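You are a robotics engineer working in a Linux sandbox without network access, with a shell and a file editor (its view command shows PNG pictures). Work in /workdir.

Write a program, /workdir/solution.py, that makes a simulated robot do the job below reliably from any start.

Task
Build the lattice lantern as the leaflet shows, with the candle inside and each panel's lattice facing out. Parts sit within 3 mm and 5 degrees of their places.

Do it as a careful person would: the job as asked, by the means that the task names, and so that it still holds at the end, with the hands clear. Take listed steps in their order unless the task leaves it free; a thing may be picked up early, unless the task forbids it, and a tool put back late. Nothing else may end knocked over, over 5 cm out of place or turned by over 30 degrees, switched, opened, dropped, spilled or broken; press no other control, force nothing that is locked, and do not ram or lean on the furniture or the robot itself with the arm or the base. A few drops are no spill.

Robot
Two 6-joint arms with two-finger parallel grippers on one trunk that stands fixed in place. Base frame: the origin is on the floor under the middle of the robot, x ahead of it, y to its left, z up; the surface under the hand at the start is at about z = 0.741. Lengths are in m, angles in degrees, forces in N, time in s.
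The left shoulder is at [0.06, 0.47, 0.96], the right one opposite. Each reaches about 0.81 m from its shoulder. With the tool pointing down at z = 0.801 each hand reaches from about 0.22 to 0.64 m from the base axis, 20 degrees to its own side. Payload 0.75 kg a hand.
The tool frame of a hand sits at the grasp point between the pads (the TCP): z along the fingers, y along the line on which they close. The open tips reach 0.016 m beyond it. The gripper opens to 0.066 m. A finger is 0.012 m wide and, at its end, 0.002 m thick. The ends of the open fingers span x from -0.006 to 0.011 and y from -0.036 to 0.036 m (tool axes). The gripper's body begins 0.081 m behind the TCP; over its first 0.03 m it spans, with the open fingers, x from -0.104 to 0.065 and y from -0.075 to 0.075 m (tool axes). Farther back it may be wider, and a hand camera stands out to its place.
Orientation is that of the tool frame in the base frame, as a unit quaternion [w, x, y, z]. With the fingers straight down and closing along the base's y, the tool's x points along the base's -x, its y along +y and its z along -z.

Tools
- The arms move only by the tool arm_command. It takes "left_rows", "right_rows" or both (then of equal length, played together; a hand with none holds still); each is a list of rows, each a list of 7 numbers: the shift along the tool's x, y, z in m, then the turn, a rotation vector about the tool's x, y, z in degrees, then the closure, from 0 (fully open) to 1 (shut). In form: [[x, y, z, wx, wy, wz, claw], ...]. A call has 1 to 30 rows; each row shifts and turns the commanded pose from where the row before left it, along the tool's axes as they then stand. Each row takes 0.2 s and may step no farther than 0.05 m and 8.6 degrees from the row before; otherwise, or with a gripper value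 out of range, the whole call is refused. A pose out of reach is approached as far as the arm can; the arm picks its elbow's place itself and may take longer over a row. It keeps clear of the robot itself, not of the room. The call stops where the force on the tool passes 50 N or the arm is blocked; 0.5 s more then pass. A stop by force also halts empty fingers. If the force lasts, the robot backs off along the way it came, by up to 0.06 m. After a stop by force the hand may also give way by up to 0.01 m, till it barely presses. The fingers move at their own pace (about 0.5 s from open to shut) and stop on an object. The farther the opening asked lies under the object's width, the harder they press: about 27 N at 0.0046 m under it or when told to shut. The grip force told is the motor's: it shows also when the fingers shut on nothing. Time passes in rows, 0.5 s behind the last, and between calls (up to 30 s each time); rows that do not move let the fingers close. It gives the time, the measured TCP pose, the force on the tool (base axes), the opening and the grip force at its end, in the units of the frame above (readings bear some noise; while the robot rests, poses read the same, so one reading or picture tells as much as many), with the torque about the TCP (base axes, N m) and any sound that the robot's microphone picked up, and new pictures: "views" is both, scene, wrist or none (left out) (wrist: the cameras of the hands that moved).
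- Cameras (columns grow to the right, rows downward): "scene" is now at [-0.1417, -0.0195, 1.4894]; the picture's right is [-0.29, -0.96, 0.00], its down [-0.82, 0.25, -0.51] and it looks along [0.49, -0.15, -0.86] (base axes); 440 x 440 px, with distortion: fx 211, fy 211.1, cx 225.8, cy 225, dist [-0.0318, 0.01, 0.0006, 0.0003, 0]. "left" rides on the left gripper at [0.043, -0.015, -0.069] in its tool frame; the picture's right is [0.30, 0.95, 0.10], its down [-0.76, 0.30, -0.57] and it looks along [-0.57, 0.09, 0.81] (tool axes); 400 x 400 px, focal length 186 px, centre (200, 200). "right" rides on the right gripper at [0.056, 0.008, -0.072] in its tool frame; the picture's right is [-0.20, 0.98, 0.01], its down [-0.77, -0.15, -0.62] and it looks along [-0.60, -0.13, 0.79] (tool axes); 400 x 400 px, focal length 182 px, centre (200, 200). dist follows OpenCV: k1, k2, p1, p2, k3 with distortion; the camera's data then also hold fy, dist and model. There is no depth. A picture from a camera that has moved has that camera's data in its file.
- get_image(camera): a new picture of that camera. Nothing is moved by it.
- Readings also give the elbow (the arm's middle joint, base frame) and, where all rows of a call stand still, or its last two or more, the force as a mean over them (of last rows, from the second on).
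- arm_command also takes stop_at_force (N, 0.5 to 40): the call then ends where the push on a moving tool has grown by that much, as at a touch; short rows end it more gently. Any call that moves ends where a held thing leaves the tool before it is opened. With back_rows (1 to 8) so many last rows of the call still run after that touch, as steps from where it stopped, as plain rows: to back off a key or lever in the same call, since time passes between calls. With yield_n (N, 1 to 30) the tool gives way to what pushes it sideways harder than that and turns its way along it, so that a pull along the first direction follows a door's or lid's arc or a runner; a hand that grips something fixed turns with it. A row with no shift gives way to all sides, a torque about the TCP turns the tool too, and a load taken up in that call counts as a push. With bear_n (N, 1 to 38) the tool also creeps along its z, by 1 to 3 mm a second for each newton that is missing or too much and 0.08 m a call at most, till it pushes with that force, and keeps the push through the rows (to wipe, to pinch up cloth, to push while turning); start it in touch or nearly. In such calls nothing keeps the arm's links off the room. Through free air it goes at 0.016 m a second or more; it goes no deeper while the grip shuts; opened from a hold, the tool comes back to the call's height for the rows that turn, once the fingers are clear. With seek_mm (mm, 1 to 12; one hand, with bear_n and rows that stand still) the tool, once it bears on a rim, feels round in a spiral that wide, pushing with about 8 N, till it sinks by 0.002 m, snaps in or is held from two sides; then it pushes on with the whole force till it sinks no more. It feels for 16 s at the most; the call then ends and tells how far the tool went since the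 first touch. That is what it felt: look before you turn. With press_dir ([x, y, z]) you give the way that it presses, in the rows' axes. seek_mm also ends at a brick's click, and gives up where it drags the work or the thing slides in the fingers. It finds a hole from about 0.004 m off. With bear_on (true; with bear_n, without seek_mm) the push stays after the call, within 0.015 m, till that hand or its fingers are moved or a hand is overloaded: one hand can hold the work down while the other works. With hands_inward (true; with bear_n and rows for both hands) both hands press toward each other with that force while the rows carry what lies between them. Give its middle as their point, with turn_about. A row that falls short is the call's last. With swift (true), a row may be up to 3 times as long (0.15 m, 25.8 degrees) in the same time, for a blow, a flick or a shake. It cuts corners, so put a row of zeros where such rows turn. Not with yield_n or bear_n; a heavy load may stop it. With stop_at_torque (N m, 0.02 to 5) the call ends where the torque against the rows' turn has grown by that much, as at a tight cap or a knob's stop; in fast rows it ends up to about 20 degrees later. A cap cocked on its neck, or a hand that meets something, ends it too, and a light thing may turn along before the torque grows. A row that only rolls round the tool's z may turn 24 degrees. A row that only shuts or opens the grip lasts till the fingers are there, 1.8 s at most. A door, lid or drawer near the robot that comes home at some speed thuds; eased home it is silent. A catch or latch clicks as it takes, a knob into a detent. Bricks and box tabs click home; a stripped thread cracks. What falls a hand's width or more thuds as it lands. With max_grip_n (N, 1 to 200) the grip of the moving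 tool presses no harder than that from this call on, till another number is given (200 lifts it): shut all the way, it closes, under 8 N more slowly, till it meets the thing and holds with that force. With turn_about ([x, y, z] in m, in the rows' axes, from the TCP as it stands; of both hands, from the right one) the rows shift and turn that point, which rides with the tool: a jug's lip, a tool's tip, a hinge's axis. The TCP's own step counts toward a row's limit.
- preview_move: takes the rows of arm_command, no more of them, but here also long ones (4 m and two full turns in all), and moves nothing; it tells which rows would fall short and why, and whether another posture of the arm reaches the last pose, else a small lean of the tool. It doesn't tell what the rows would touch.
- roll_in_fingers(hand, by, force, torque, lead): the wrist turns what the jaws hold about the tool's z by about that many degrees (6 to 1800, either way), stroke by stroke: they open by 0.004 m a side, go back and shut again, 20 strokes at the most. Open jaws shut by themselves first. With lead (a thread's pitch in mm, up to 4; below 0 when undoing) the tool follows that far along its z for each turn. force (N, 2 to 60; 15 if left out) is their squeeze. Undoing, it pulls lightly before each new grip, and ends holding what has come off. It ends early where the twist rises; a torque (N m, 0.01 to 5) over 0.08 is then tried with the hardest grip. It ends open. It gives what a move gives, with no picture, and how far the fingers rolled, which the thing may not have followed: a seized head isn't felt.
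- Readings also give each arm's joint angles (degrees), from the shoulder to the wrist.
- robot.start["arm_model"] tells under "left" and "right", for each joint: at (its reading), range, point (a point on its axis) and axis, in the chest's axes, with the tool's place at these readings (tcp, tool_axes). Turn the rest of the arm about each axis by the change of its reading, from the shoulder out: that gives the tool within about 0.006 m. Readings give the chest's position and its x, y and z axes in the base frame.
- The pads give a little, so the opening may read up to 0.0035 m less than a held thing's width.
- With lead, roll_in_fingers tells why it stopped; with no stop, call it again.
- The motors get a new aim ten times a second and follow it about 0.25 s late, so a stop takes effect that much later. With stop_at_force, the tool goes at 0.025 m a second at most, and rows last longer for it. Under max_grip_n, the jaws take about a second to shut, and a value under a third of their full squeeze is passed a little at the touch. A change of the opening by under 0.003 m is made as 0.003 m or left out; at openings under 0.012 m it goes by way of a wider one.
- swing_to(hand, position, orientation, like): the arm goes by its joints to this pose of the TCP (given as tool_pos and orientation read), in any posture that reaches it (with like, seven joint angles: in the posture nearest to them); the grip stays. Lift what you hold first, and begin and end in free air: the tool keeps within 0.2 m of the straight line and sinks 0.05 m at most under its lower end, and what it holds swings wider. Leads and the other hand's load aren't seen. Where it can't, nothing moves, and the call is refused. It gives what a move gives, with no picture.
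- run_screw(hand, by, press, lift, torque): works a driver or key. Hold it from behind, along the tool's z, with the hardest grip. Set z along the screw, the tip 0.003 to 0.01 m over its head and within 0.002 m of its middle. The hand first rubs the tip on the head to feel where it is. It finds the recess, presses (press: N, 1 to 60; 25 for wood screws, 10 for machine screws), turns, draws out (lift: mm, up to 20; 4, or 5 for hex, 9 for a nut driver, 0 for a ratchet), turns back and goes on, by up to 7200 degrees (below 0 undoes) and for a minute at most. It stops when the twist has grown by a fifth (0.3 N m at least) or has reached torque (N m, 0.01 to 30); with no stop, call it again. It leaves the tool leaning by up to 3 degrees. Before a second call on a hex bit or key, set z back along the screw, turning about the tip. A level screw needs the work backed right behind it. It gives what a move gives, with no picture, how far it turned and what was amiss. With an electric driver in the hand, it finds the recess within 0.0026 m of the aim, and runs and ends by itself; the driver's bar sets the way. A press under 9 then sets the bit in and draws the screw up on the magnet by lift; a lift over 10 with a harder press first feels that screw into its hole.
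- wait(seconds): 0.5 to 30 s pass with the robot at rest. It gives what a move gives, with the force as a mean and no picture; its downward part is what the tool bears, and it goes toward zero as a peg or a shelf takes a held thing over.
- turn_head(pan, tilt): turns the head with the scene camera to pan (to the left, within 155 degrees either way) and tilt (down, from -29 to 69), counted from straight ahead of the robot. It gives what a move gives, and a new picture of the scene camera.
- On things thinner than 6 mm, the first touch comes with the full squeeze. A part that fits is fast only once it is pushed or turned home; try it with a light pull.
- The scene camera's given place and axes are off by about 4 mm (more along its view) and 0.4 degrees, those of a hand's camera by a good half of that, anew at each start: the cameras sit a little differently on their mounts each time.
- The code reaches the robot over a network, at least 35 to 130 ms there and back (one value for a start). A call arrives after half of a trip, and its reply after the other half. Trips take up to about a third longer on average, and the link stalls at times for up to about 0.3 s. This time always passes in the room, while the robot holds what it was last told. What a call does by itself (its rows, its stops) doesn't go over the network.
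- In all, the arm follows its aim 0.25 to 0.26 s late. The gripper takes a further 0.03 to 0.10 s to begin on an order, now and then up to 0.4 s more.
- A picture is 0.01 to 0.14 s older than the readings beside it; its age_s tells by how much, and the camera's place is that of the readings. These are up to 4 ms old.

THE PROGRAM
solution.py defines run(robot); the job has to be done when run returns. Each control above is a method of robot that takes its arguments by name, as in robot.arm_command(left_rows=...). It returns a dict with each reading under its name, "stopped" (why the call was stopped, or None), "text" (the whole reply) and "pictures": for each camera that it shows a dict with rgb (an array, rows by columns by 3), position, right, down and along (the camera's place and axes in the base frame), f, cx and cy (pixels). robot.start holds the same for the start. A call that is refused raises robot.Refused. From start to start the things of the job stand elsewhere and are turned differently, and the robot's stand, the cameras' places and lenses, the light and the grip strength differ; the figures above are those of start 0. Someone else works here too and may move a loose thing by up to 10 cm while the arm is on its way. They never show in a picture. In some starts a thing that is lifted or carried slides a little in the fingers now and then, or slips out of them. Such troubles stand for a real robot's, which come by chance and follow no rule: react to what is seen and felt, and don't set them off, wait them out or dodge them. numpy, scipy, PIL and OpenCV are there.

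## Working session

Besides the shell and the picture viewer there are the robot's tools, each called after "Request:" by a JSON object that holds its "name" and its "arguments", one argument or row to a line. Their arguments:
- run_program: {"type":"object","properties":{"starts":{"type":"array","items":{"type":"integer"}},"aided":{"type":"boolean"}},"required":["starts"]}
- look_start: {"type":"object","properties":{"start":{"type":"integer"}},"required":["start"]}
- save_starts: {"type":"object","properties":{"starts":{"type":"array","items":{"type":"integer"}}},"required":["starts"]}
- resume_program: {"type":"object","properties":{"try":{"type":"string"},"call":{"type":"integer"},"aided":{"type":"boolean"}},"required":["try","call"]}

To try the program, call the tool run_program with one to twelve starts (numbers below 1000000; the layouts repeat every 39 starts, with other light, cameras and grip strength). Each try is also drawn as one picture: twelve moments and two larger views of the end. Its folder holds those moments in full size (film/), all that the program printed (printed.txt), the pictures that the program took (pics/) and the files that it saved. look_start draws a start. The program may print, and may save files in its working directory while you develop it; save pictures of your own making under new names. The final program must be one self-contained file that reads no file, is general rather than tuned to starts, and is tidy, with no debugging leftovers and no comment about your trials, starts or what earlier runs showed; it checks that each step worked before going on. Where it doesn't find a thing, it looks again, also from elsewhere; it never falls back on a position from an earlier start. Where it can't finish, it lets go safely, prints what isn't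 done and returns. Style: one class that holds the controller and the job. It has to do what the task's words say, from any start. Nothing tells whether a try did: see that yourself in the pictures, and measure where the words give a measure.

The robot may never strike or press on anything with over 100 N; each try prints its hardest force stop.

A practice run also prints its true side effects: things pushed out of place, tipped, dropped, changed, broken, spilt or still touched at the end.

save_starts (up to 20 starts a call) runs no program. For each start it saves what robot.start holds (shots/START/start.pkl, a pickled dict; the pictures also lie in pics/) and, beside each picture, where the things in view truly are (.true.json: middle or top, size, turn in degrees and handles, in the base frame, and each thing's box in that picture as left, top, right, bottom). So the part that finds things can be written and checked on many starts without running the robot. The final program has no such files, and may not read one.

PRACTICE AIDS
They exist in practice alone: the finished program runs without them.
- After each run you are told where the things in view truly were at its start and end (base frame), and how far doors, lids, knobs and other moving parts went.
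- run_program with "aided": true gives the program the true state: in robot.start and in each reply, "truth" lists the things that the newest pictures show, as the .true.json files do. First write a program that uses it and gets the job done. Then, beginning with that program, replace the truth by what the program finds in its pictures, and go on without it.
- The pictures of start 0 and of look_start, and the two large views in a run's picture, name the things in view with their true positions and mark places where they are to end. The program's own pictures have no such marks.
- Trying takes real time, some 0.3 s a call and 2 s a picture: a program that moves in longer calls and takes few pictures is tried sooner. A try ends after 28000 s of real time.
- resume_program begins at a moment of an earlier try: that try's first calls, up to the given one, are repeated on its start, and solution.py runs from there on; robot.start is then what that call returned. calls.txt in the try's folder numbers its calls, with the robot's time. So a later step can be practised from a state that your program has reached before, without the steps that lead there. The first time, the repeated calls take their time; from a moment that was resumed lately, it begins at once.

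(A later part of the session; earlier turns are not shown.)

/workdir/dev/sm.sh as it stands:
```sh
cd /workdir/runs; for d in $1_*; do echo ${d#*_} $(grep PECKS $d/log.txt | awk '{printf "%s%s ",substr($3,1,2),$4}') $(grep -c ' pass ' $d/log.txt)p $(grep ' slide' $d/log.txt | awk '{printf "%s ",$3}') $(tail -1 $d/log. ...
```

```bash
cd /workdir/dev; sh sm.sh 016; awk '$1<=135' ../runs/016_start19/log.txt | grep -v ' low ' | cut -c1-130 | head -75
```

```text
start10 ca1 po1 po4 po2 po1 pa2 pa2 pa2 pa2 ra1 ra1 ha8 0p base 644 END fitted 12 cpu 70
start11 ca1 po3 po6 po3 po3 pa2 pa2 pa2 pa2 ra1 ra1 ha1 0p base 638 END fitted 12 cpu 65
start12 ca1 po2 po4 po1 po2 pa2 pa3 pa2 pa11 ra2 ra1 ra1 ha12 ha4 0p 880 END fitted 12 cpu 83
start13 ca1 po2 po1 po1 po1 pa2 pa3 pa2 pa2 ra2 ra1 ha2 0p base 606 END fitted 12 cpu 68
start14 ca1 po2 po12 po5 po1 pa3 pa2 pa2 pa2 ra1 ra1 ha1 1p base 699 END fitted 12 cpu 81
start15 ca1 po3 po2 po2 po1 pa2 pa3 pa2 pa3 ra1 ra12 ra1 ha3 0p base 754 END fitted 12 cpu 77
start18 0p base 100 END fitted 0 cpu 65
start19 ca1 po12 0p 683 END fitted 1 cpu 113
start21 ca2 po6 po1 po7 po1 pa3 pa2 pa2 pa2 ra2 ra1 ha11 0p base 754 END fitted 12 cpu 73
start5 ca1 po6 po3 po1 po2 po1 pa2 pa2 pa2 pa2 5p rack 690 END fitted 8 cpu 75
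3   detect base 1 scene 0.28 [449.6 138.7]
3   detect rack 1 scene 0.20 [407.5 -71.2]
3   detect holder 1 scene 0.14 [435.1 353.1]
3   detect candle 1 scene 0.30 [320.5 265.8]
3   detect rail 1 scene 0.38 [ 392.4 -234.6]
3   detect rail 2 scene 0.16 [266.9 411.9]
3   detect handle 1 scene 0.25 [267.  257.7]
30    missed right panel 3:1 panel 4:1
32    missed right rack 1:1 holder 1:1 panel 2:1 panel 3:2 panel 4:2 handle 1:1
34    missed right base 1:1 handle 1:2
36    missed right base 1:2 rack 1:2
39    missed right base 1:3 rack 1:3 panel 2:2 panel 3:3 panel 4:3 rail 1:1
41    missed right base 1:4 holder 1:1 panel 3:4 panel 4:4 rail 1:2 rail 2:1 handle 1:1
44    missed right base 1:5 holder 1:2 candle 1:1 rail 2:2 handle 1:2
44 === step candle cpu=7 s=0.9814 z=0.7341
48   detect base 1 scene 0.29 [455.3 140.4]
52   refit base 1 0.55 [  6.3   3.5   0.    0.    0.  178.9]
55   detect holder 1 scene 0.14 [439.7 355.3]
57    missed left handle 1:3
59   refit holder 1 0.43 [  4.   -5.    0.   -0.   -0.  -91.5]
64   refit candle 1 0.70 [-0.1  0.1  0.   0.   0.   0.3]
64  pick candle 1 left tilt 0 [ 0.   0.  11.8] skew 0
68    confirm candle 1 0.72 [320.9 275.7] 66.0
73   closed w=35.0 [ 0.4  0.3  0.7  0.2  0.2 -0.1]
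74  insert candle 1 left [ 0.   0.  16.7]
78    missed right base 1:1 panel 3:1 panel 4:1 handle 1:1
79   refit candle 1 0.44 [ 0.2  0.7  0.1 -0.  -0.5 -1.3]
79    confirm base 1 0.30 [449.2 144.4] -61.5 now [-3.2 -2.4 15.1 -0.1  0.2 -1.2]
81    missed right base 1:1 panel 3:1 panel 4:1
82   refit candle 1 0.46 [-0.3  0.7  0.8  1.1 -0.2  0.4]
82    confirm base 1 0.32 [449.2 144.4] -61.5 now [-1.5 -1.5 11.   0.3  0.  -0.1]
85    missed right base 1:1 panel 3:1 panel 4:1
86   refit candle 1 0.63 [-0.3  0.3  0.7 -0.9  0.7 -1.1]
86    confirm base 1 0.30 [449.2 144.3] -61.4 now [-0.6  0.3 -0.4 -0.9  0.9 -1.1]
86       peck 5 drift [0. 0.] IN
86   PECKS candle 1
89    missed right base 1:1 panel 3:1 panel 4:2
90  check candle 1
90   refit candle 1 0.51 [-0.4  1.1  1.3  0.8 -1.  -0.5]
90  placed candle 1
90 === step post cpu=17 s=0.9807 z=0.7345
95    missed left handle 1:1
97   refit holder 1 0.65 [ 0.5  0.5  0.   0.   0.  -0.1]
97   refit post 1 0.45 [  -0.2   -0.7   -0.1    0.2   -0.4 -167. ]
97   refit post 2 0.44 [ -0.   -0.5  -0.4  -0.2  -0.1 -93.3]
97   refit post 3 0.47 [-0.5 -0.3 -0.3  0.   0.4  1.9]
97   refit post 4 0.45 [  0.   -0.7  -0.4  -0.1  -0.1 -99.6]
99   refit post 1 0.46 [-0.1 -0.   0.1 -0.1 -0.1  0.5]
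99   refit post 2 0.44 [ 0.2  0.3 -0.1 -0.1 -0.1  1.8]
99   refit post 3 0.48 [-0.2 -0.1 -0.3  0.1  0.1 -0.3]
99   refit post 4 0.44 [-0.2 -0.  -0.   0.   0.1 -1. ]
102   refit post 3 0.48 [ 0.2  0.  -0.  -0.  -0.1 -0.5]
102   refit post 4 0.44 [ 0.1  0.  -0.   0.  -0.  -0.5]
104   refit post 3 0.45 [ -0.1   0.   -0.1   0.    0.  -90.2]
107   refit post 3 0.45 [ 0.1  0.   0.1 -0.  -0.1 -0.2]
107  pick post 4 left tilt 12 [  0.    0.  106.1] skew 0
111    confirm holder 1 0.46 [437.7 361.5] 68.3
117   closed w=18.7 [ 0.1  0.   0.7 -0.2 -0.1  0.2]
118  insert post 4 left [51.  51.   9.8]
123    missed right base 1:1 holder 1:1 panel 1:1 panel 2:1 candle 1:1
124   refit post 4 0.34 [ 3.8 -0.4 -0.1 -0.2 -1.7 -2.1]
124    confirm base 1 0.27 [449.1 144.8] -61.7 now [ 5.3  1.5 24.   0.7 -2.  -2.1]
126    missed right base 1:1 holder 1:1 panel 2:2 post 4:1 candle 1:2
127   refit post 4 0.30 [-1.   0.3 -2.2 -0.6  0.5 -1. ]
127    confirm base 1 0.27 [448.8 144.7] -61.5 now [ 0.7  0.1 14.3 -0.  -0.1 -2.4]
135    missed right base 1:1 holder 1:1 post 4:1 candle 1:3
```

```bash
cd /workdir; ls; ls dev src; wc -l src/*.py dev/lantern.py; cat src/a_head.py
```

```text
dev
pics
runs
shots
solution.py
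src
src_v1
src_v2
start0
v
dev:
006_start6.pkl
006_start6b.pkl
006_start6c.pkl
006_start8.pkl
006_start8b.pkl
006_start8c.pkl
__pycache__
b6.pkl
b8.pkl
draw.py
drive.py
dry.sh
e3.py
e4.py
e5.py
e6.py
ed.py
fake.py
guard.py
kin.py
lantern.py
o0
o1
o8
rl.py
sm.sh
sol_dev.py
t1.py
t2.py
t3.py
t4.py
t5.py
t6.py
t7.py
t8.py
t9.py
top.py
u1.py
u10.py
u11.py
u2.py
u3.py
u4.py
u5.py
u6.py
u7.py
u8.py
u9.py
util.py
vis.py
vw.py
w1.py
w2.py
w3.py
w4.py
w5.py
w6.py
w7.py
w8.py
w9.py
wrap.py
x1.py
x2.py
x3.py
x4.py

src:
a_head.py
b_see.py
build.sh
c_move.py
d_job.py
   462 src/a_head.py
   418 src/b_see.py
   362 src/c_move.py
   420 src/d_job.py
  1662 dev/lantern.py
  3324 total
"""Builds the lattice lantern with two soft arms.

The parts are found in the scene picture and then tracked by their edges in the hands' pictures.
One Kalman filter holds the parts' poses, their scale, the table's height and the calibration of
both arms, so every picture also tells where the fingers truly are. Each part is picked, passed to
the other hand where the reach asks for it, measured in the fingers, fitted and checked.
"""
import itertools
from types import SimpleNamespace as Record

import cv2
import numpy as np
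from scipy.optimize import linear_sum_assignment
from scipy.spatial import cKDTree
from scipy.spatial.transform import Rotation

MM, DEG = 0.001, np.pi / 180
X, Y, Z = range(3)


# ---------------------------------------------------------------------------- poses

def shift(x=0.0, y=0.0, z=0.0):
    """Pose, or array of poses, that only shifts."""
    offset = np.stack(np.broadcast_arrays(x, y, z), -1)
    pose = np.tile(np.eye(4), offset.shape[:-1] + (1, 1))
    pose[..., :3, 3] = offset
    return pose


def turn(axis, angle):
    """Pose, or array of poses, that only turns about one axis."""
    pose = shift(np.zeros(np.shape(angle)))
    i, j = (axis + 1) % 3, (axis + 2) % 3
    pose[..., i, i] = pose[..., j, j] = np.cos(angle)
    pose[..., j, i] = np.sin(angle)
    pose[..., i, j] = -np.sin(angle)
    return pose


def twist(step):
    """Pose from six numbers: a shift and a rotation vector."""
    pose = shift(step[..., 0], step[..., 1], step[..., 2])
    pose[..., :3, :3] = Rotation.from_rotvec(step[..., 3:6]).as_matrix()
    return pose


def grown(step):
    """Pose from a twist and, as a seventh number, a share by which the thing grows."""
    pose = twist(step)
    pose[..., :3, :3] *= 1 + step[..., 6, None, None]
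    return pose


def inverse(pose):
    return np.linalg.inv(pose)


def between(start, end):
    """Shift and rotation vector that lead from one pose to another, in the first one's axes."""
    step = inverse(start) @ end
    return np.concatenate([step[..., :3, 3], Rotation.from_matrix(step[..., :3, :3]).as_rotvec()], -1)


def apply(pose, points):
    return points @ np.swapaxes(pose[..., :3, :3], -1, -2) + pose[..., None, :3, 3]


def adjoint(pose):
    """Matrix that takes a small twist from a pose's own axes to the outer ones."""
    matrix = np.kron(np.eye(2), pose[:3, :3])
    matrix[:3, 3:] = np.cross(pose[:3, 3], pose[:3, :3].T).T
    return matrix


def length(vectors):
    return np.linalg.norm(vectors, axis=-1)


def combinations(*values):
    """All combinations of the given values, as one flat array for each."""
    return [grid.ravel() for grid in np.meshgrid(*values, indexing="ij")]


def spread(millimetres, degrees):
    """Standard deviations of a twist."""
    return np.r_[np.broadcast_to(millimetres, 3) * MM, np.broadcast_to(degrees, 3) * DEG]


def nearest(pose, poses):
    return length(between(pose, poses) / spread(1, 1)).argmin()


def thinned(items, most):
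    return items[::len(items) // most + 1]


# ---------------------------------------------------------------------------- boxes

def box(width, depth, bottom, top, x=0.0, y=0.0):
    """Lowest and highest corner of a box that is given in millimetres."""
    return np.array([[x - width / 2, y - depth / 2, bottom], [x + width / 2, y + depth / 2, top]]) * MM


def box_points(bounds, pitch):
    """Points on the faces of a box, its corners among them."""
    lines = [np.linspace(low, high, int((high - low) / pitch) + 2) for low, high in bounds.T]
    points = np.column_stack(combinations(*lines))
    return points[((points == bounds[0]) | (points == bounds[1])).any(1)]


def box_distance(points, bounds):
    """Distance of points from a box, below zero inside it."""
    outside = np.maximum(bounds[0] - points, points - bounds[1])
    return length(np.maximum(outside, 0)) + np.minimum(outside.max(-1), 0)


def gaps(centres, radii, obstacles, enough=0.04):
    """Least distance of each set of balls from the obstacles, which are pairs of a pose and a box."""
    flat, flat_radii = centres.reshape(-1, 3), np.broadcast_to(radii, centres.shape[:-1]).ravel()
    least = np.full(len(flat), enough)
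    for pose, bounds in obstacles:
        corners = apply(pose, box_points(bounds, 9))
        low, high = corners.min(0) - enough - radii.max(), corners.max(0) + enough + radii.max()
        near = np.flatnonzero((flat[:, Z] < high[Z]) & (flat[:, Y] > low[Y]) & (flat[:, Y] < high[Y]))
        distance = box_distance(apply(inverse(pose), flat[near]), bounds) - flat_radii[near]
        least[near] = np.minimum(least[near], distance)
    return least.reshape(centres.shape[:-1]).min(-1)


def hidden(points, eyes, pose, boxes):
    """Tells for each point whether the boxes at this pose block its line of sight."""
    def blocked(starts, rays, bounds):
        near = (bounds[:, 0] + 0.1 * MM - starts[:, None]) / rays[:, None]
        far = (bounds[:, 1] - 0.1 * MM - starts[:, None]) / rays[:, None]
        return (np.minimum(near, far).max(-1).clip(0) < np.maximum(near, far).min(-1).clip(None, 1)).any(1)

    starts = apply(inverse(pose), points)
    rays = (eyes - points) @ pose[:3, :3] + 1e-12
    hit = blocked(starts, rays, np.array([[boxes[:, 0].min(0), boxes[:, 1].max(0)]]))
    if hit.any():
        hit[hit] = blocked(starts[hit], rays[hit], boxes)
    return hit


# ---------------------------------------------------------------------------- the robot

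SIDE = {"left": 1, "right": -1}
AXES = (Z, Y, Y, X, Y, X)
UPPER_ARM, ELBOW_OFFSET, FOREARM, HAND = 0.3, 0.05955, 0.3, 0.1998
LOWEST = np.array([-170, -98, 23, -168, 14, -171]) * DEG
HIGHEST = np.array([170, 67, 170, 168, 122, 171]) * DEG
SAG = np.array([0, -1.4, -0.45, 0, -0.05, 0]) * DEG           # command less reading, mid-way
FRICTION = np.array([0.11, 1.14, 0.33, 0.11, 0.13, 0.13]) * DEG  # half a joint's dead band
DOWN = np.diag([-1.0, 1, -1, 1])
PINCH = shift(2.5 * MM, 0, 12 * MM)                            # where the fingertips close, from the TCP
FULL_OPENING = 0.066
TRUNK = box(470, 1300, 0, 900, x=-75)
FINGER = np.array([[-81, -20, 25, 7, 28], [-58, -24, 24, 7, 28], [-45, -28, 31, 6, 28],
                   [-30, -22, 22, 4.5, 24], [16, -3, 8.5, 0, 2]]) * MM  # z, then the spans of x and y
HAND_BOXES = [box(50, 154, -97, -72), box(60, 70, -220, -97, x=-12), box(80, 60, -140, -95, x=-80),
              box(42, 54, -92, -68, x=46)]                     # the last one is the hand's camera


def links(joints):
    """Frames of the six joints and of the tool, from the shoulder."""
    offsets = (shift(), shift(), shift(ELBOW_OFFSET, 0, UPPER_ARM) @ turn(Y, -90 * DEG),
               shift(), shift(FOREARM), shift())
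    frames = [shift()]
    for index, offset in enumerate(offsets):
        frames.append(frames[-1] @ offset @ turn(AXES[index], joints[..., index]))
    return frames[1:] + [frames[-1] @ shift(HAND) @ turn(Y, 90 * DEG)]


def solve_links(tool):
    """Joint angles, elbow up, for tool poses from the shoulder; too far a pose stretches the arm."""
    wrist = tool[..., :3, 3] - HAND * tool[..., :3, 2]
    upper, bend = np.hypot(UPPER_ARM, ELBOW_OFFSET), np.arctan2(ELBOW_OFFSET, UPPER_ARM)
    span = length(wrist)
    at_shoulder = np.arccos(np.clip((upper ** 2 + span ** 2 - FOREARM ** 2) / (2 * upper * span), -1, 1))
    elbow = np.arccos(np.clip((span ** 2 - upper ** 2 - FOREARM ** 2) / (2 * upper * FOREARM), -1, 1)) + bend
    pan = np.arctan2(wrist[..., Y], wrist[..., X])
    lift = np.arctan2(length(wrist[..., :2]), wrist[..., Z]) - at_shoulder - bend
    rest = turn(Y, 90 * DEG - lift - elbow) @ turn(Z, -pan) @ tool @ turn(Y, -90 * DEG)
    return np.stack([pan, lift, elbow, np.arctan2(rest[..., 1, 0], -rest[..., 2, 0]),
                     np.arccos(np.clip(rest[..., 0, 0], -1, 1)),
                     np.arctan2(rest[..., 0, 1], rest[..., 0, 2])], -1)


def joint_twists(frames):
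    return np.column_stack([adjoint(frame)[:, 3 + axis] for frame, axis in zip(frames, AXES)])


def strain(joints):
    """Cost of a posture: it grows toward the joints' limits and is infinite past them."""
    room = np.minimum(joints - LOWEST, HIGHEST - joints)
    ease = np.array([10, 10, 35, 15, 15, 10]) * DEG
    return np.where((room > 0).all(-1), 2 * ((1 - room / ease).clip(0) ** 2).sum(-1), np.inf)


def finger_span(z):
    """A finger's least and greatest x, and its least and greatest distance from its pad, at this z."""
    return [np.interp(z, FINGER[:, 0], column) for column in FINGER.T[1:]]


def hand_boxes(opening):
    """The hand as boxes that can block a view."""
    z = np.array([-72, -58, -45, -32, -21, -11, -3, 4, 10, 16]) * MM
    x0, x1, y0, y1 = finger_span(z)
    slices = np.moveaxis([[x0, opening / 2 + y0, z], [x1, opening / 2 + y1, z]], -1, 0)
    finger = np.stack([np.minimum(slices[1:, 0], slices[:-1, 0]) - 1.5 * MM,
                       np.maximum(slices[1:, 1], slices[:-1, 1]) + 1.5 * MM], 1)
    return np.concatenate([finger, np.sort(finger * [1, -1, 1], 1), HAND_BOXES])


def hand_balls(opening, pitch=0.022):
    """The hand, with the space between its fingers, as balls that must keep clear of things: centres and radii."""
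    fingers = []
    for z in np.arange(0.016, -0.065, -0.75 * pitch):
        x0, x1, _, y1 = finger_span(z)
        outline = box_points(np.array([[x0, -opening / 2 - y1], [x1, opening / 2 + y1]]), pitch)
        fingers.extend(np.insert(outline, Z, z, axis=1))
    body = np.vstack([box_points(bounds + [[0.011], [-0.011]], 0.04) for bounds in HAND_BOXES])
    return np.vstack([fingers, body]), np.r_[np.zeros(len(fingers)), np.full(len(body), 0.02)]


# ---------------------------------------------------------------------------- the parts

def carve(solids, cuts=(), rings=()):
    """Shape of boxes less cuts, with round edges added.

    Its edges are rows, 2 mm apart, of: place, direction, the normals of both faces, edge number.
    """
    solids, cuts, unit = np.array(solids), np.reshape(cuts, (-1, 2, 3)), np.eye(3)
    grid = [np.unique(np.concatenate([solids, cuts])[:, :, axis].round(6)) for axis in range(3)]
    cells = np.stack(np.meshgrid(*[(line[1:] + line[:-1]) / 2 for line in grid], indexing="ij"), -1)
    full = np.zeros(cells.shape[:3], bool)
    for index, bounds in enumerate([*solids, *cuts]):
        full[box_distance(cells, bounds) < 0] = index < len(solids)
    edges = []
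    for a, b, c in ((X, Y, Z), (Y, Z, X), (Z, X, Y)):
        padded = np.pad(full.transpose(a, b, c), ((0, 0), (1, 1), (1, 1)))
        for j, k, u, v in itertools.product(range(len(grid[b])), range(len(grid[c])), (0, 1), (0, 1)):
            convex = (padded[:, j:j + 2, k:k + 2].sum((1, 2)) == 1) & padded[:, j + u, k + v]
            for low, high in grid[a][np.flatnonzero(np.diff(np.r_[0, convex, 0]))].reshape(-1, 2):
                edges.append([np.r_[unit[a] * along + unit[b] * grid[b][j] + unit[c] * grid[c][k],
                                    unit[a], unit[b] * (1 - 2 * u), unit[c] * (1 - 2 * v)]
                              for along in np.arange(low + 1.5 * MM, high - MM, 2 * MM)])
    boxes, left = [], full.copy()
    for low in np.argwhere(full):
        if left[tuple(low)]:
            high = low + 1
            for axis in (Z, Y, X):
                for end in range(high[axis] + 1, full.shape[axis] + 1):
                    if full[tuple(map(slice, low, np.where(unit[axis], end, high)))].all():
                        high[axis] = end
            left[tuple(map(slice, low, high))] = False
            boxes.append([[line[i] for line, i in zip(grid, corner)] for corner in (low, high)])
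    return shape(edges + list(rings), boxes, solids)


def ring(radius, height, outward, upward):
    """A level round edge, as four arcs."""
    arcs = np.linspace(0, 2 * np.pi, 60, endpoint=False).reshape(4, -1)
    return [[np.r_[radius * MM * c, radius * MM * s, height * MM, -s, c, 0, outward * c, outward * s, 0, 0, 0, upward]
             for c, s in zip(np.cos(arc), np.sin(arc))] for arc in arcs]


def shape(edges, boxes, hulls):
    """A shape has edges to track, boxes that block the view and hulls to keep clear of."""
    rows = [np.r_[row, number] for number, edge in enumerate(edges) for row in edge]
    return Record(edges=np.array(rows), boxes=np.array(boxes), hulls=np.array(hulls))


PITCH = 52                                                     # from the lantern's middle to its posts, mm
QUARTERS = turn(Z, np.arange(4) * 90 * DEG)
CORNERS = ((-1, -1), (1, -1), (1, 1), (-1, 1))
RACK_SLOTS = (-84, -28, 28, 84)
POST = [box(20, 20, 12, 122), box(10, 10, 0, 134)]
GROOVES = [box(5, 7, 12, 122, x=7.5), box(7, 5, 12, 122, y=7.5),
           box(5, 7, 12, 122, x=-7.5), box(7, 5, 12, 122, y=-7.5)]
SHAPES = {
    "base": carve([box(148, 148, 0, 22)], [box(10.6, 10.6, 9, 22, PITCH * x, PITCH * y) for x, y in CORNERS],
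                  ring(20.4, 22, -1, 1)),
    "holder": carve([box(120, 120, 0, 28)]),
    "rack": carve([box(110, 220, 0, 28)], [box(110, 6.8, 10, 28, y=y) for y in RACK_SLOTS]),
    "candle": shape(ring(19, 20, 1, 1) + ring(19, 0, 1, -1),
                    [box(34, 16, 0, 20), box(26, 26, 0, 20), box(16, 34, 0, 20), box(7, 7, 20, 38)],
                    [box(36, 36, 0, 20), box(8, 8, 20, 38)]),
    "post": carve(POST, GROOVES[:2]),
    "unseen post": carve(POST),
    "panel": carve([box(93, 6, 0, 109)]),
    "rail": carve([box(156, 20, 0, 14)],
                  [box(10.6, 10.6, 0, 14, x=PITCH), box(10.6, 10.6, 0, 14, x=-PITCH), box(12.8, 20, 9, 14)]),
    "handle": carve([box(168, 12, 0, 22)], [box(20.8, 12, 0, 5, x=PITCH), box(20.8, 12, 0, 5, x=-PITCH)]),
}
# Faces that differ: their distance from the middle, the half-width of their dark zone, the place of
# their light border (all mm), and the axes they lie on. The model has the dark ones on the plus side.
FACES = {"post": (10, 1.5, 6.75, (X, Y)), "panel": (3, 25, 42.5, (Y,))}
MISSES = 2                                                     # pictures without a part after which it is sought
CONVINCING = 0.22                                              # least edge score of a part that is really there
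# How much redder and how much brighter than the table each kind looks, as logarithms.
COLOURS = {"base": (0.63, -0.1), "holder": (0.42, 0.1), "rack": (0.36, 0.2), "candle": (0.23, 0.75),
           "post": (0.6, -0.7), "panel": (0.3, 0.2), "rail": (0.6, -0.1), "handle": (0.42, -0.8)}

# How each kind is taken: the width between the fingers and how much wider they open; in how many turns
# about its upright axis; the heights over its seat at which it can catch; and where the fingertips may
# end (x, y, z, and a cost). All lengths are in millimetres.
HANDLING = {
    "base": Record(width=53.6, spare=16, turns=2, ledges=[0], spots=[(0, -47.2, 18, 0)]),
    "rack": Record(width=22.6, spare=4, turns=2, ledges=[0], spots=[(x, -98.7, 23.5, 0) for x in (0, -30, 30)]),
    "candle": Record(width=37.5, spare=16, turns=24, ledges=[5], spots=[(0, 0, 8, 0)]),
    "post": Record(width=20, spare=16, turns=4, ledges=[12], spots=[(0, 0, 103, 0), (0, 0, 65, 1), (0, 0, 30, 2)]),
    "panel": Record(width=6, spare=16, turns=2, ledges=[121, 110],
                    spots=[(x, 0, 96, (x / 25) ** 2) for x in (0, -16, 16, -33, 33)]),
    "rail": Record(width=20, spare=16, turns=2, ledges=[12],
                   spots=[(x, 0, 3, (x / 35) ** 2) for x in (-14, 14, -35, 35, -66, 66)]),
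    "handle": Record(width=12, spare=16, turns=2, ledges=[5],
                     spots=[(x, 0, 8, (x / 35) ** 2) for x in (0, -15, 15, -30, 30, -72, 72)]),
}
ORDER = ("candle", "post", "panel", "rail", "handle")          # as on the leaflet
RESTS = {"post": [turn(Y, 90 * DEG)], "panel": [turn(X, 90 * DEG)],
         "rail": turn(X, np.arange(4) * 90 * DEG), "handle": turn(X, np.arange(4) * 90 * DEG)}
LIKENESSES = {"base": QUARTERS, "holder": QUARTERS, "rack": QUARTERS[::2]}  # turns that leave a stand alike


def grasps(kind, scale):
    """Tool poses, in the part's axes, at which it can be pinched, and what speaks against each."""
    way = HANDLING[kind]
    index, yaws, tilts = combinations(np.arange(len(way.spots)), np.arange(way.turns) * 2 * np.pi / way.turns,
                                      np.arange(-72, 73, 12) * DEG)
    spots = np.array(way.spots)[index]
    x, y, z = spots[:, :3].T * scale * MM
    z = z + (4 * np.cos(tilts) + 5.75 * abs(np.sin(tilts))) * MM
    tools = shift(x, y, z) @ turn(Z, yaws) @ turn(Y, tilts) @ DOWN @ inverse(PINCH)
    costs = spots[:, 3] + (tilts / (36 * DEG)) ** 2
    if kind in LIKENESSES:
        tools, costs = np.vstack(LIKENESSES[kind][:, None] @ tools), np.tile(costs, len(LIKENESSES[kind]))
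    corners = apply(inverse(tools), box_points(SHAPES[kind].hulls[-1] * scale, 0.02))
    fits = gaps(corners, np.zeros(1), [(shift(), bounds) for bounds in HAND_BOXES]) > 0.01
    return tools, np.where(fits, costs, np.inf)


def skewed(tools, angle, opening):
    """Tool poses that lean out of the plane of their grasps, raised so that no fingertip gets lower."""
    leaning = tools @ PINCH @ turn(X, angle) @ inverse(PINCH)
    return shift(z=abs(leaning[..., Z, Y]) * opening / 2) @ leaning


# ---------------------------------------------------------------------------- pictures

def develop(shot):
    """A picture without lens distortion, with its colours and a map of its edges' directions."""
    rgb, focal, centre = shot["rgb"].astype(np.float32), shot["f"], np.array([shot["cx"], shot["cy"]]) - 0.5
    if "dist" in shot:
        lens = np.array([[focal, 0, centre[0]], [0, shot["fy"], centre[1]], [0, 0, 1]])
        focal, centre = 2 * focal, 2 * centre
        plain = np.array([[focal, 0, centre[0]], [0, focal, centre[1]], [0, 0, 1]])
        size = (2 * rgb.shape[1], 2 * rgb.shape[0])
        maps = cv2.initUndistortRectifyMap(lens, np.array(shot["dist"]), None, plain, size, cv2.CV_32FC1)
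        rgb = cv2.remap(rgb, *maps, cv2.INTER_CUBIC).clip(0)
    red, green, blue = np.moveaxis(np.log(cv2.GaussianBlur(rgb, (0, 0), 0.8) + 8), -1, 0)
    colour = np.dstack([red - green, (red + green + blue) / 3, green - blue])
    weighted = colour * np.float32([1, 0.6, 0.7])
    across, down = cv2.Sobel(weighted, -1, 1, 0), cv2.Sobel(weighted, -1, 0, 1)
    xx, yy, xy = (across ** 2).sum(-1), (down ** 2).sum(-1), (across * down).sum(-1)
    peak = cv2.dilate(xx + yy, np.ones((3, 3)))
    edges = cv2.GaussianBlur(np.dstack([yy - xx, -2 * xy]) / (peak + 0.05)[..., None], (0, 0), 0.7)
    return Record(rgb=rgb, focal=focal, centre=centre, colour=colour, edges=edges)


def camera_pose(shot):
    pose = shift(*shot["position"])
    pose[:3, :3] = Rotation.from_matrix(np.column_stack([shot["right"], shot["down"], shot["along"]])).as_matrix()
    return pose


def project(picture, points):
    return points[..., :2] / points[..., 2:].clip(0.005) * picture.focal + picture.centre


def lookup(image, pixels, method=cv2.INTER_LINEAR):
    """Values of an image at a two-dimensional array of pixels."""
    return cv2.remap(image, pixels.astype(np.float32), None, method)


def in_frame(picture, pixels):
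    return ((pixels > 6) & (pixels < np.array(picture.rgb.shape[1::-1]) - 7)).all(-1)


def trace(picture, poses, edges):
    """Pixels of edge points at poses in the camera's frame, and a millimetre along each edge."""
    pixels = project(picture, apply(poses, edges[:, :3]))
    return pixels, project(picture, apply(poses, edges[:, :3] + edges[:, 3:6] * MM)) - pixels + 1e-9


def balanced(edges, most=130):
    """A choice of edge points in which long edges don't drown the short ones."""
    numbers = edges[:, 12].astype(int)
    shares = np.bincount(numbers)[numbers] ** -0.5
    shares = (shares * min(2, most / shares.sum())).clip(0, 1)
    return edges[np.diff(np.floor(np.cumsum(shares)), prepend=0) > 0]


def edge_match(picture, poses, edges):
    """How well the picture's edges follow the given ones at each pose, from -1 to 1."""
    pixels, along = trace(picture, poses, edges)
    found, u, v = lookup(picture.edges, pixels), along[..., 0], along[..., 1]
    return ((found[..., 0] * (u * u - v * v) + found[..., 1] * 2 * u * v) / (u * u + v * v)).mean(-1)


def edge_peaks(picture, pixels, normals):
    """Offsets along the normals, and strengths, of the picture's edges near the pixels."""
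    steps = np.arange(-4, 4.1, 0.5)
    lines = pixels[:, None] + steps[:, None] * normals[:, None]
    aside = normals[:, None, ::-1] * [1, -1]
    profile = sum(lookup(picture.rgb, lines + side * aside, cv2.INTER_CUBIC) for side in (-1, 0, 1)) / 3
    slope = profile[:, 2:] - profile[:, :-2]
    power = np.sqrt(slope.mean(-1) ** 2 + 6 * slope.var(-1))
    before, here, after = power[:, :-2], power[:, 1:-1], power[:, 2:]
    offsets = steps[2:-2] + (0.25 * (before - after) / np.minimum(before - 2 * here + after, -1e-6)).clip(-1, 1)
    return offsets, np.where((here > before) & (here >= after) & (here > 4), here / (here + 12), 0)


# ---------------------------------------------------------------------------- the table

CELL = 0.005
GRID_X, GRID_Y = np.arange(0.15, 0.85, CELL), np.arange(-0.7, 0.7, CELL)
GRID = (len(GRID_X), len(GRID_Y))
STAND_OFF = 0.045                                              # how far the open hand waits behind a grasp
LIFT = 0.035                                                   # how far a picked part is raised
HOVER = 0.018                                                  # how far a part waits over its seat's mouth
ENTERED = 0.0015                                               # how far under a ledge a part has surely passed it
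SLIDE = 0.012                                                  # how far a panel may slide home by itself
FINE = 0.008                                                   # spacing of the fingers' points in tight places
SKEWS = np.array([0, -10, 10, -20, 20]) * DEG                  # a loose part turns into fingers that are this far off
HANDY_PLACE = np.array([0.34, -0.04])                          # where both arms work at ease
WORTH_SLIDING = 6                                              # least saving for which a stand is moved
PASSING = 5                                                    # cost of handing a part over
MEETINGS = np.vstack([shift(*place) @ turn(Z, np.arange(12) * 30 * DEG)
                      for place in ((0.27, 0, 0.91), (0.33, 0.08, 0.91), (0.33, -0.08, 0.91))])
ON_TABLE = spread((1, 1, 0), (0, 0, 0.6))                      # the ways in which a thing on the table can move
PLAY = {"rack": spread((1.5, 0.4, 0.3), (1.2, 0.2, 0.4)), "holder": spread((0.7, 0.7, 0.3), (0.3, 0.3, 11)),
        "base": spread((1.5, 1.5, 4), 1.5)}                    # how loosely a part sits in each of these
SEATED = spread((0.3, 0.3, 0.2), (0.15, 0.15, 0.8))            # how near its seat a fitted part is
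PATIENCE = 12                                                  # troubles after which the job is given up


def hulls_of(mask, least):
    """Convex hulls of a mask's patches that have at least so many cells."""
    filled = np.zeros(mask.shape, np.uint8)
    mask = cv2.morphologyEx(mask.astype(np.uint8), cv2.MORPH_OPEN, np.ones((3, 3)))
    for contour in cv2.findContours(mask, cv2.RETR_EXTERNAL, cv2.CHAIN_APPROX_SIMPLE)[0]:
        if cv2.contourArea(contour) >= least:
            cv2.fillConvexPoly(filled, cv2.convexHull(contour), 1)
    return filled


def distance_from(mask):
    """Distance of each cell from a mask, below zero inside it."""
    outside, inside = (cv2.distanceTransform(cells, cv2.DIST_L2, 5).clip(0, 200) for cells in (1 - mask, mask))
    return (outside - inside) * CELL
```

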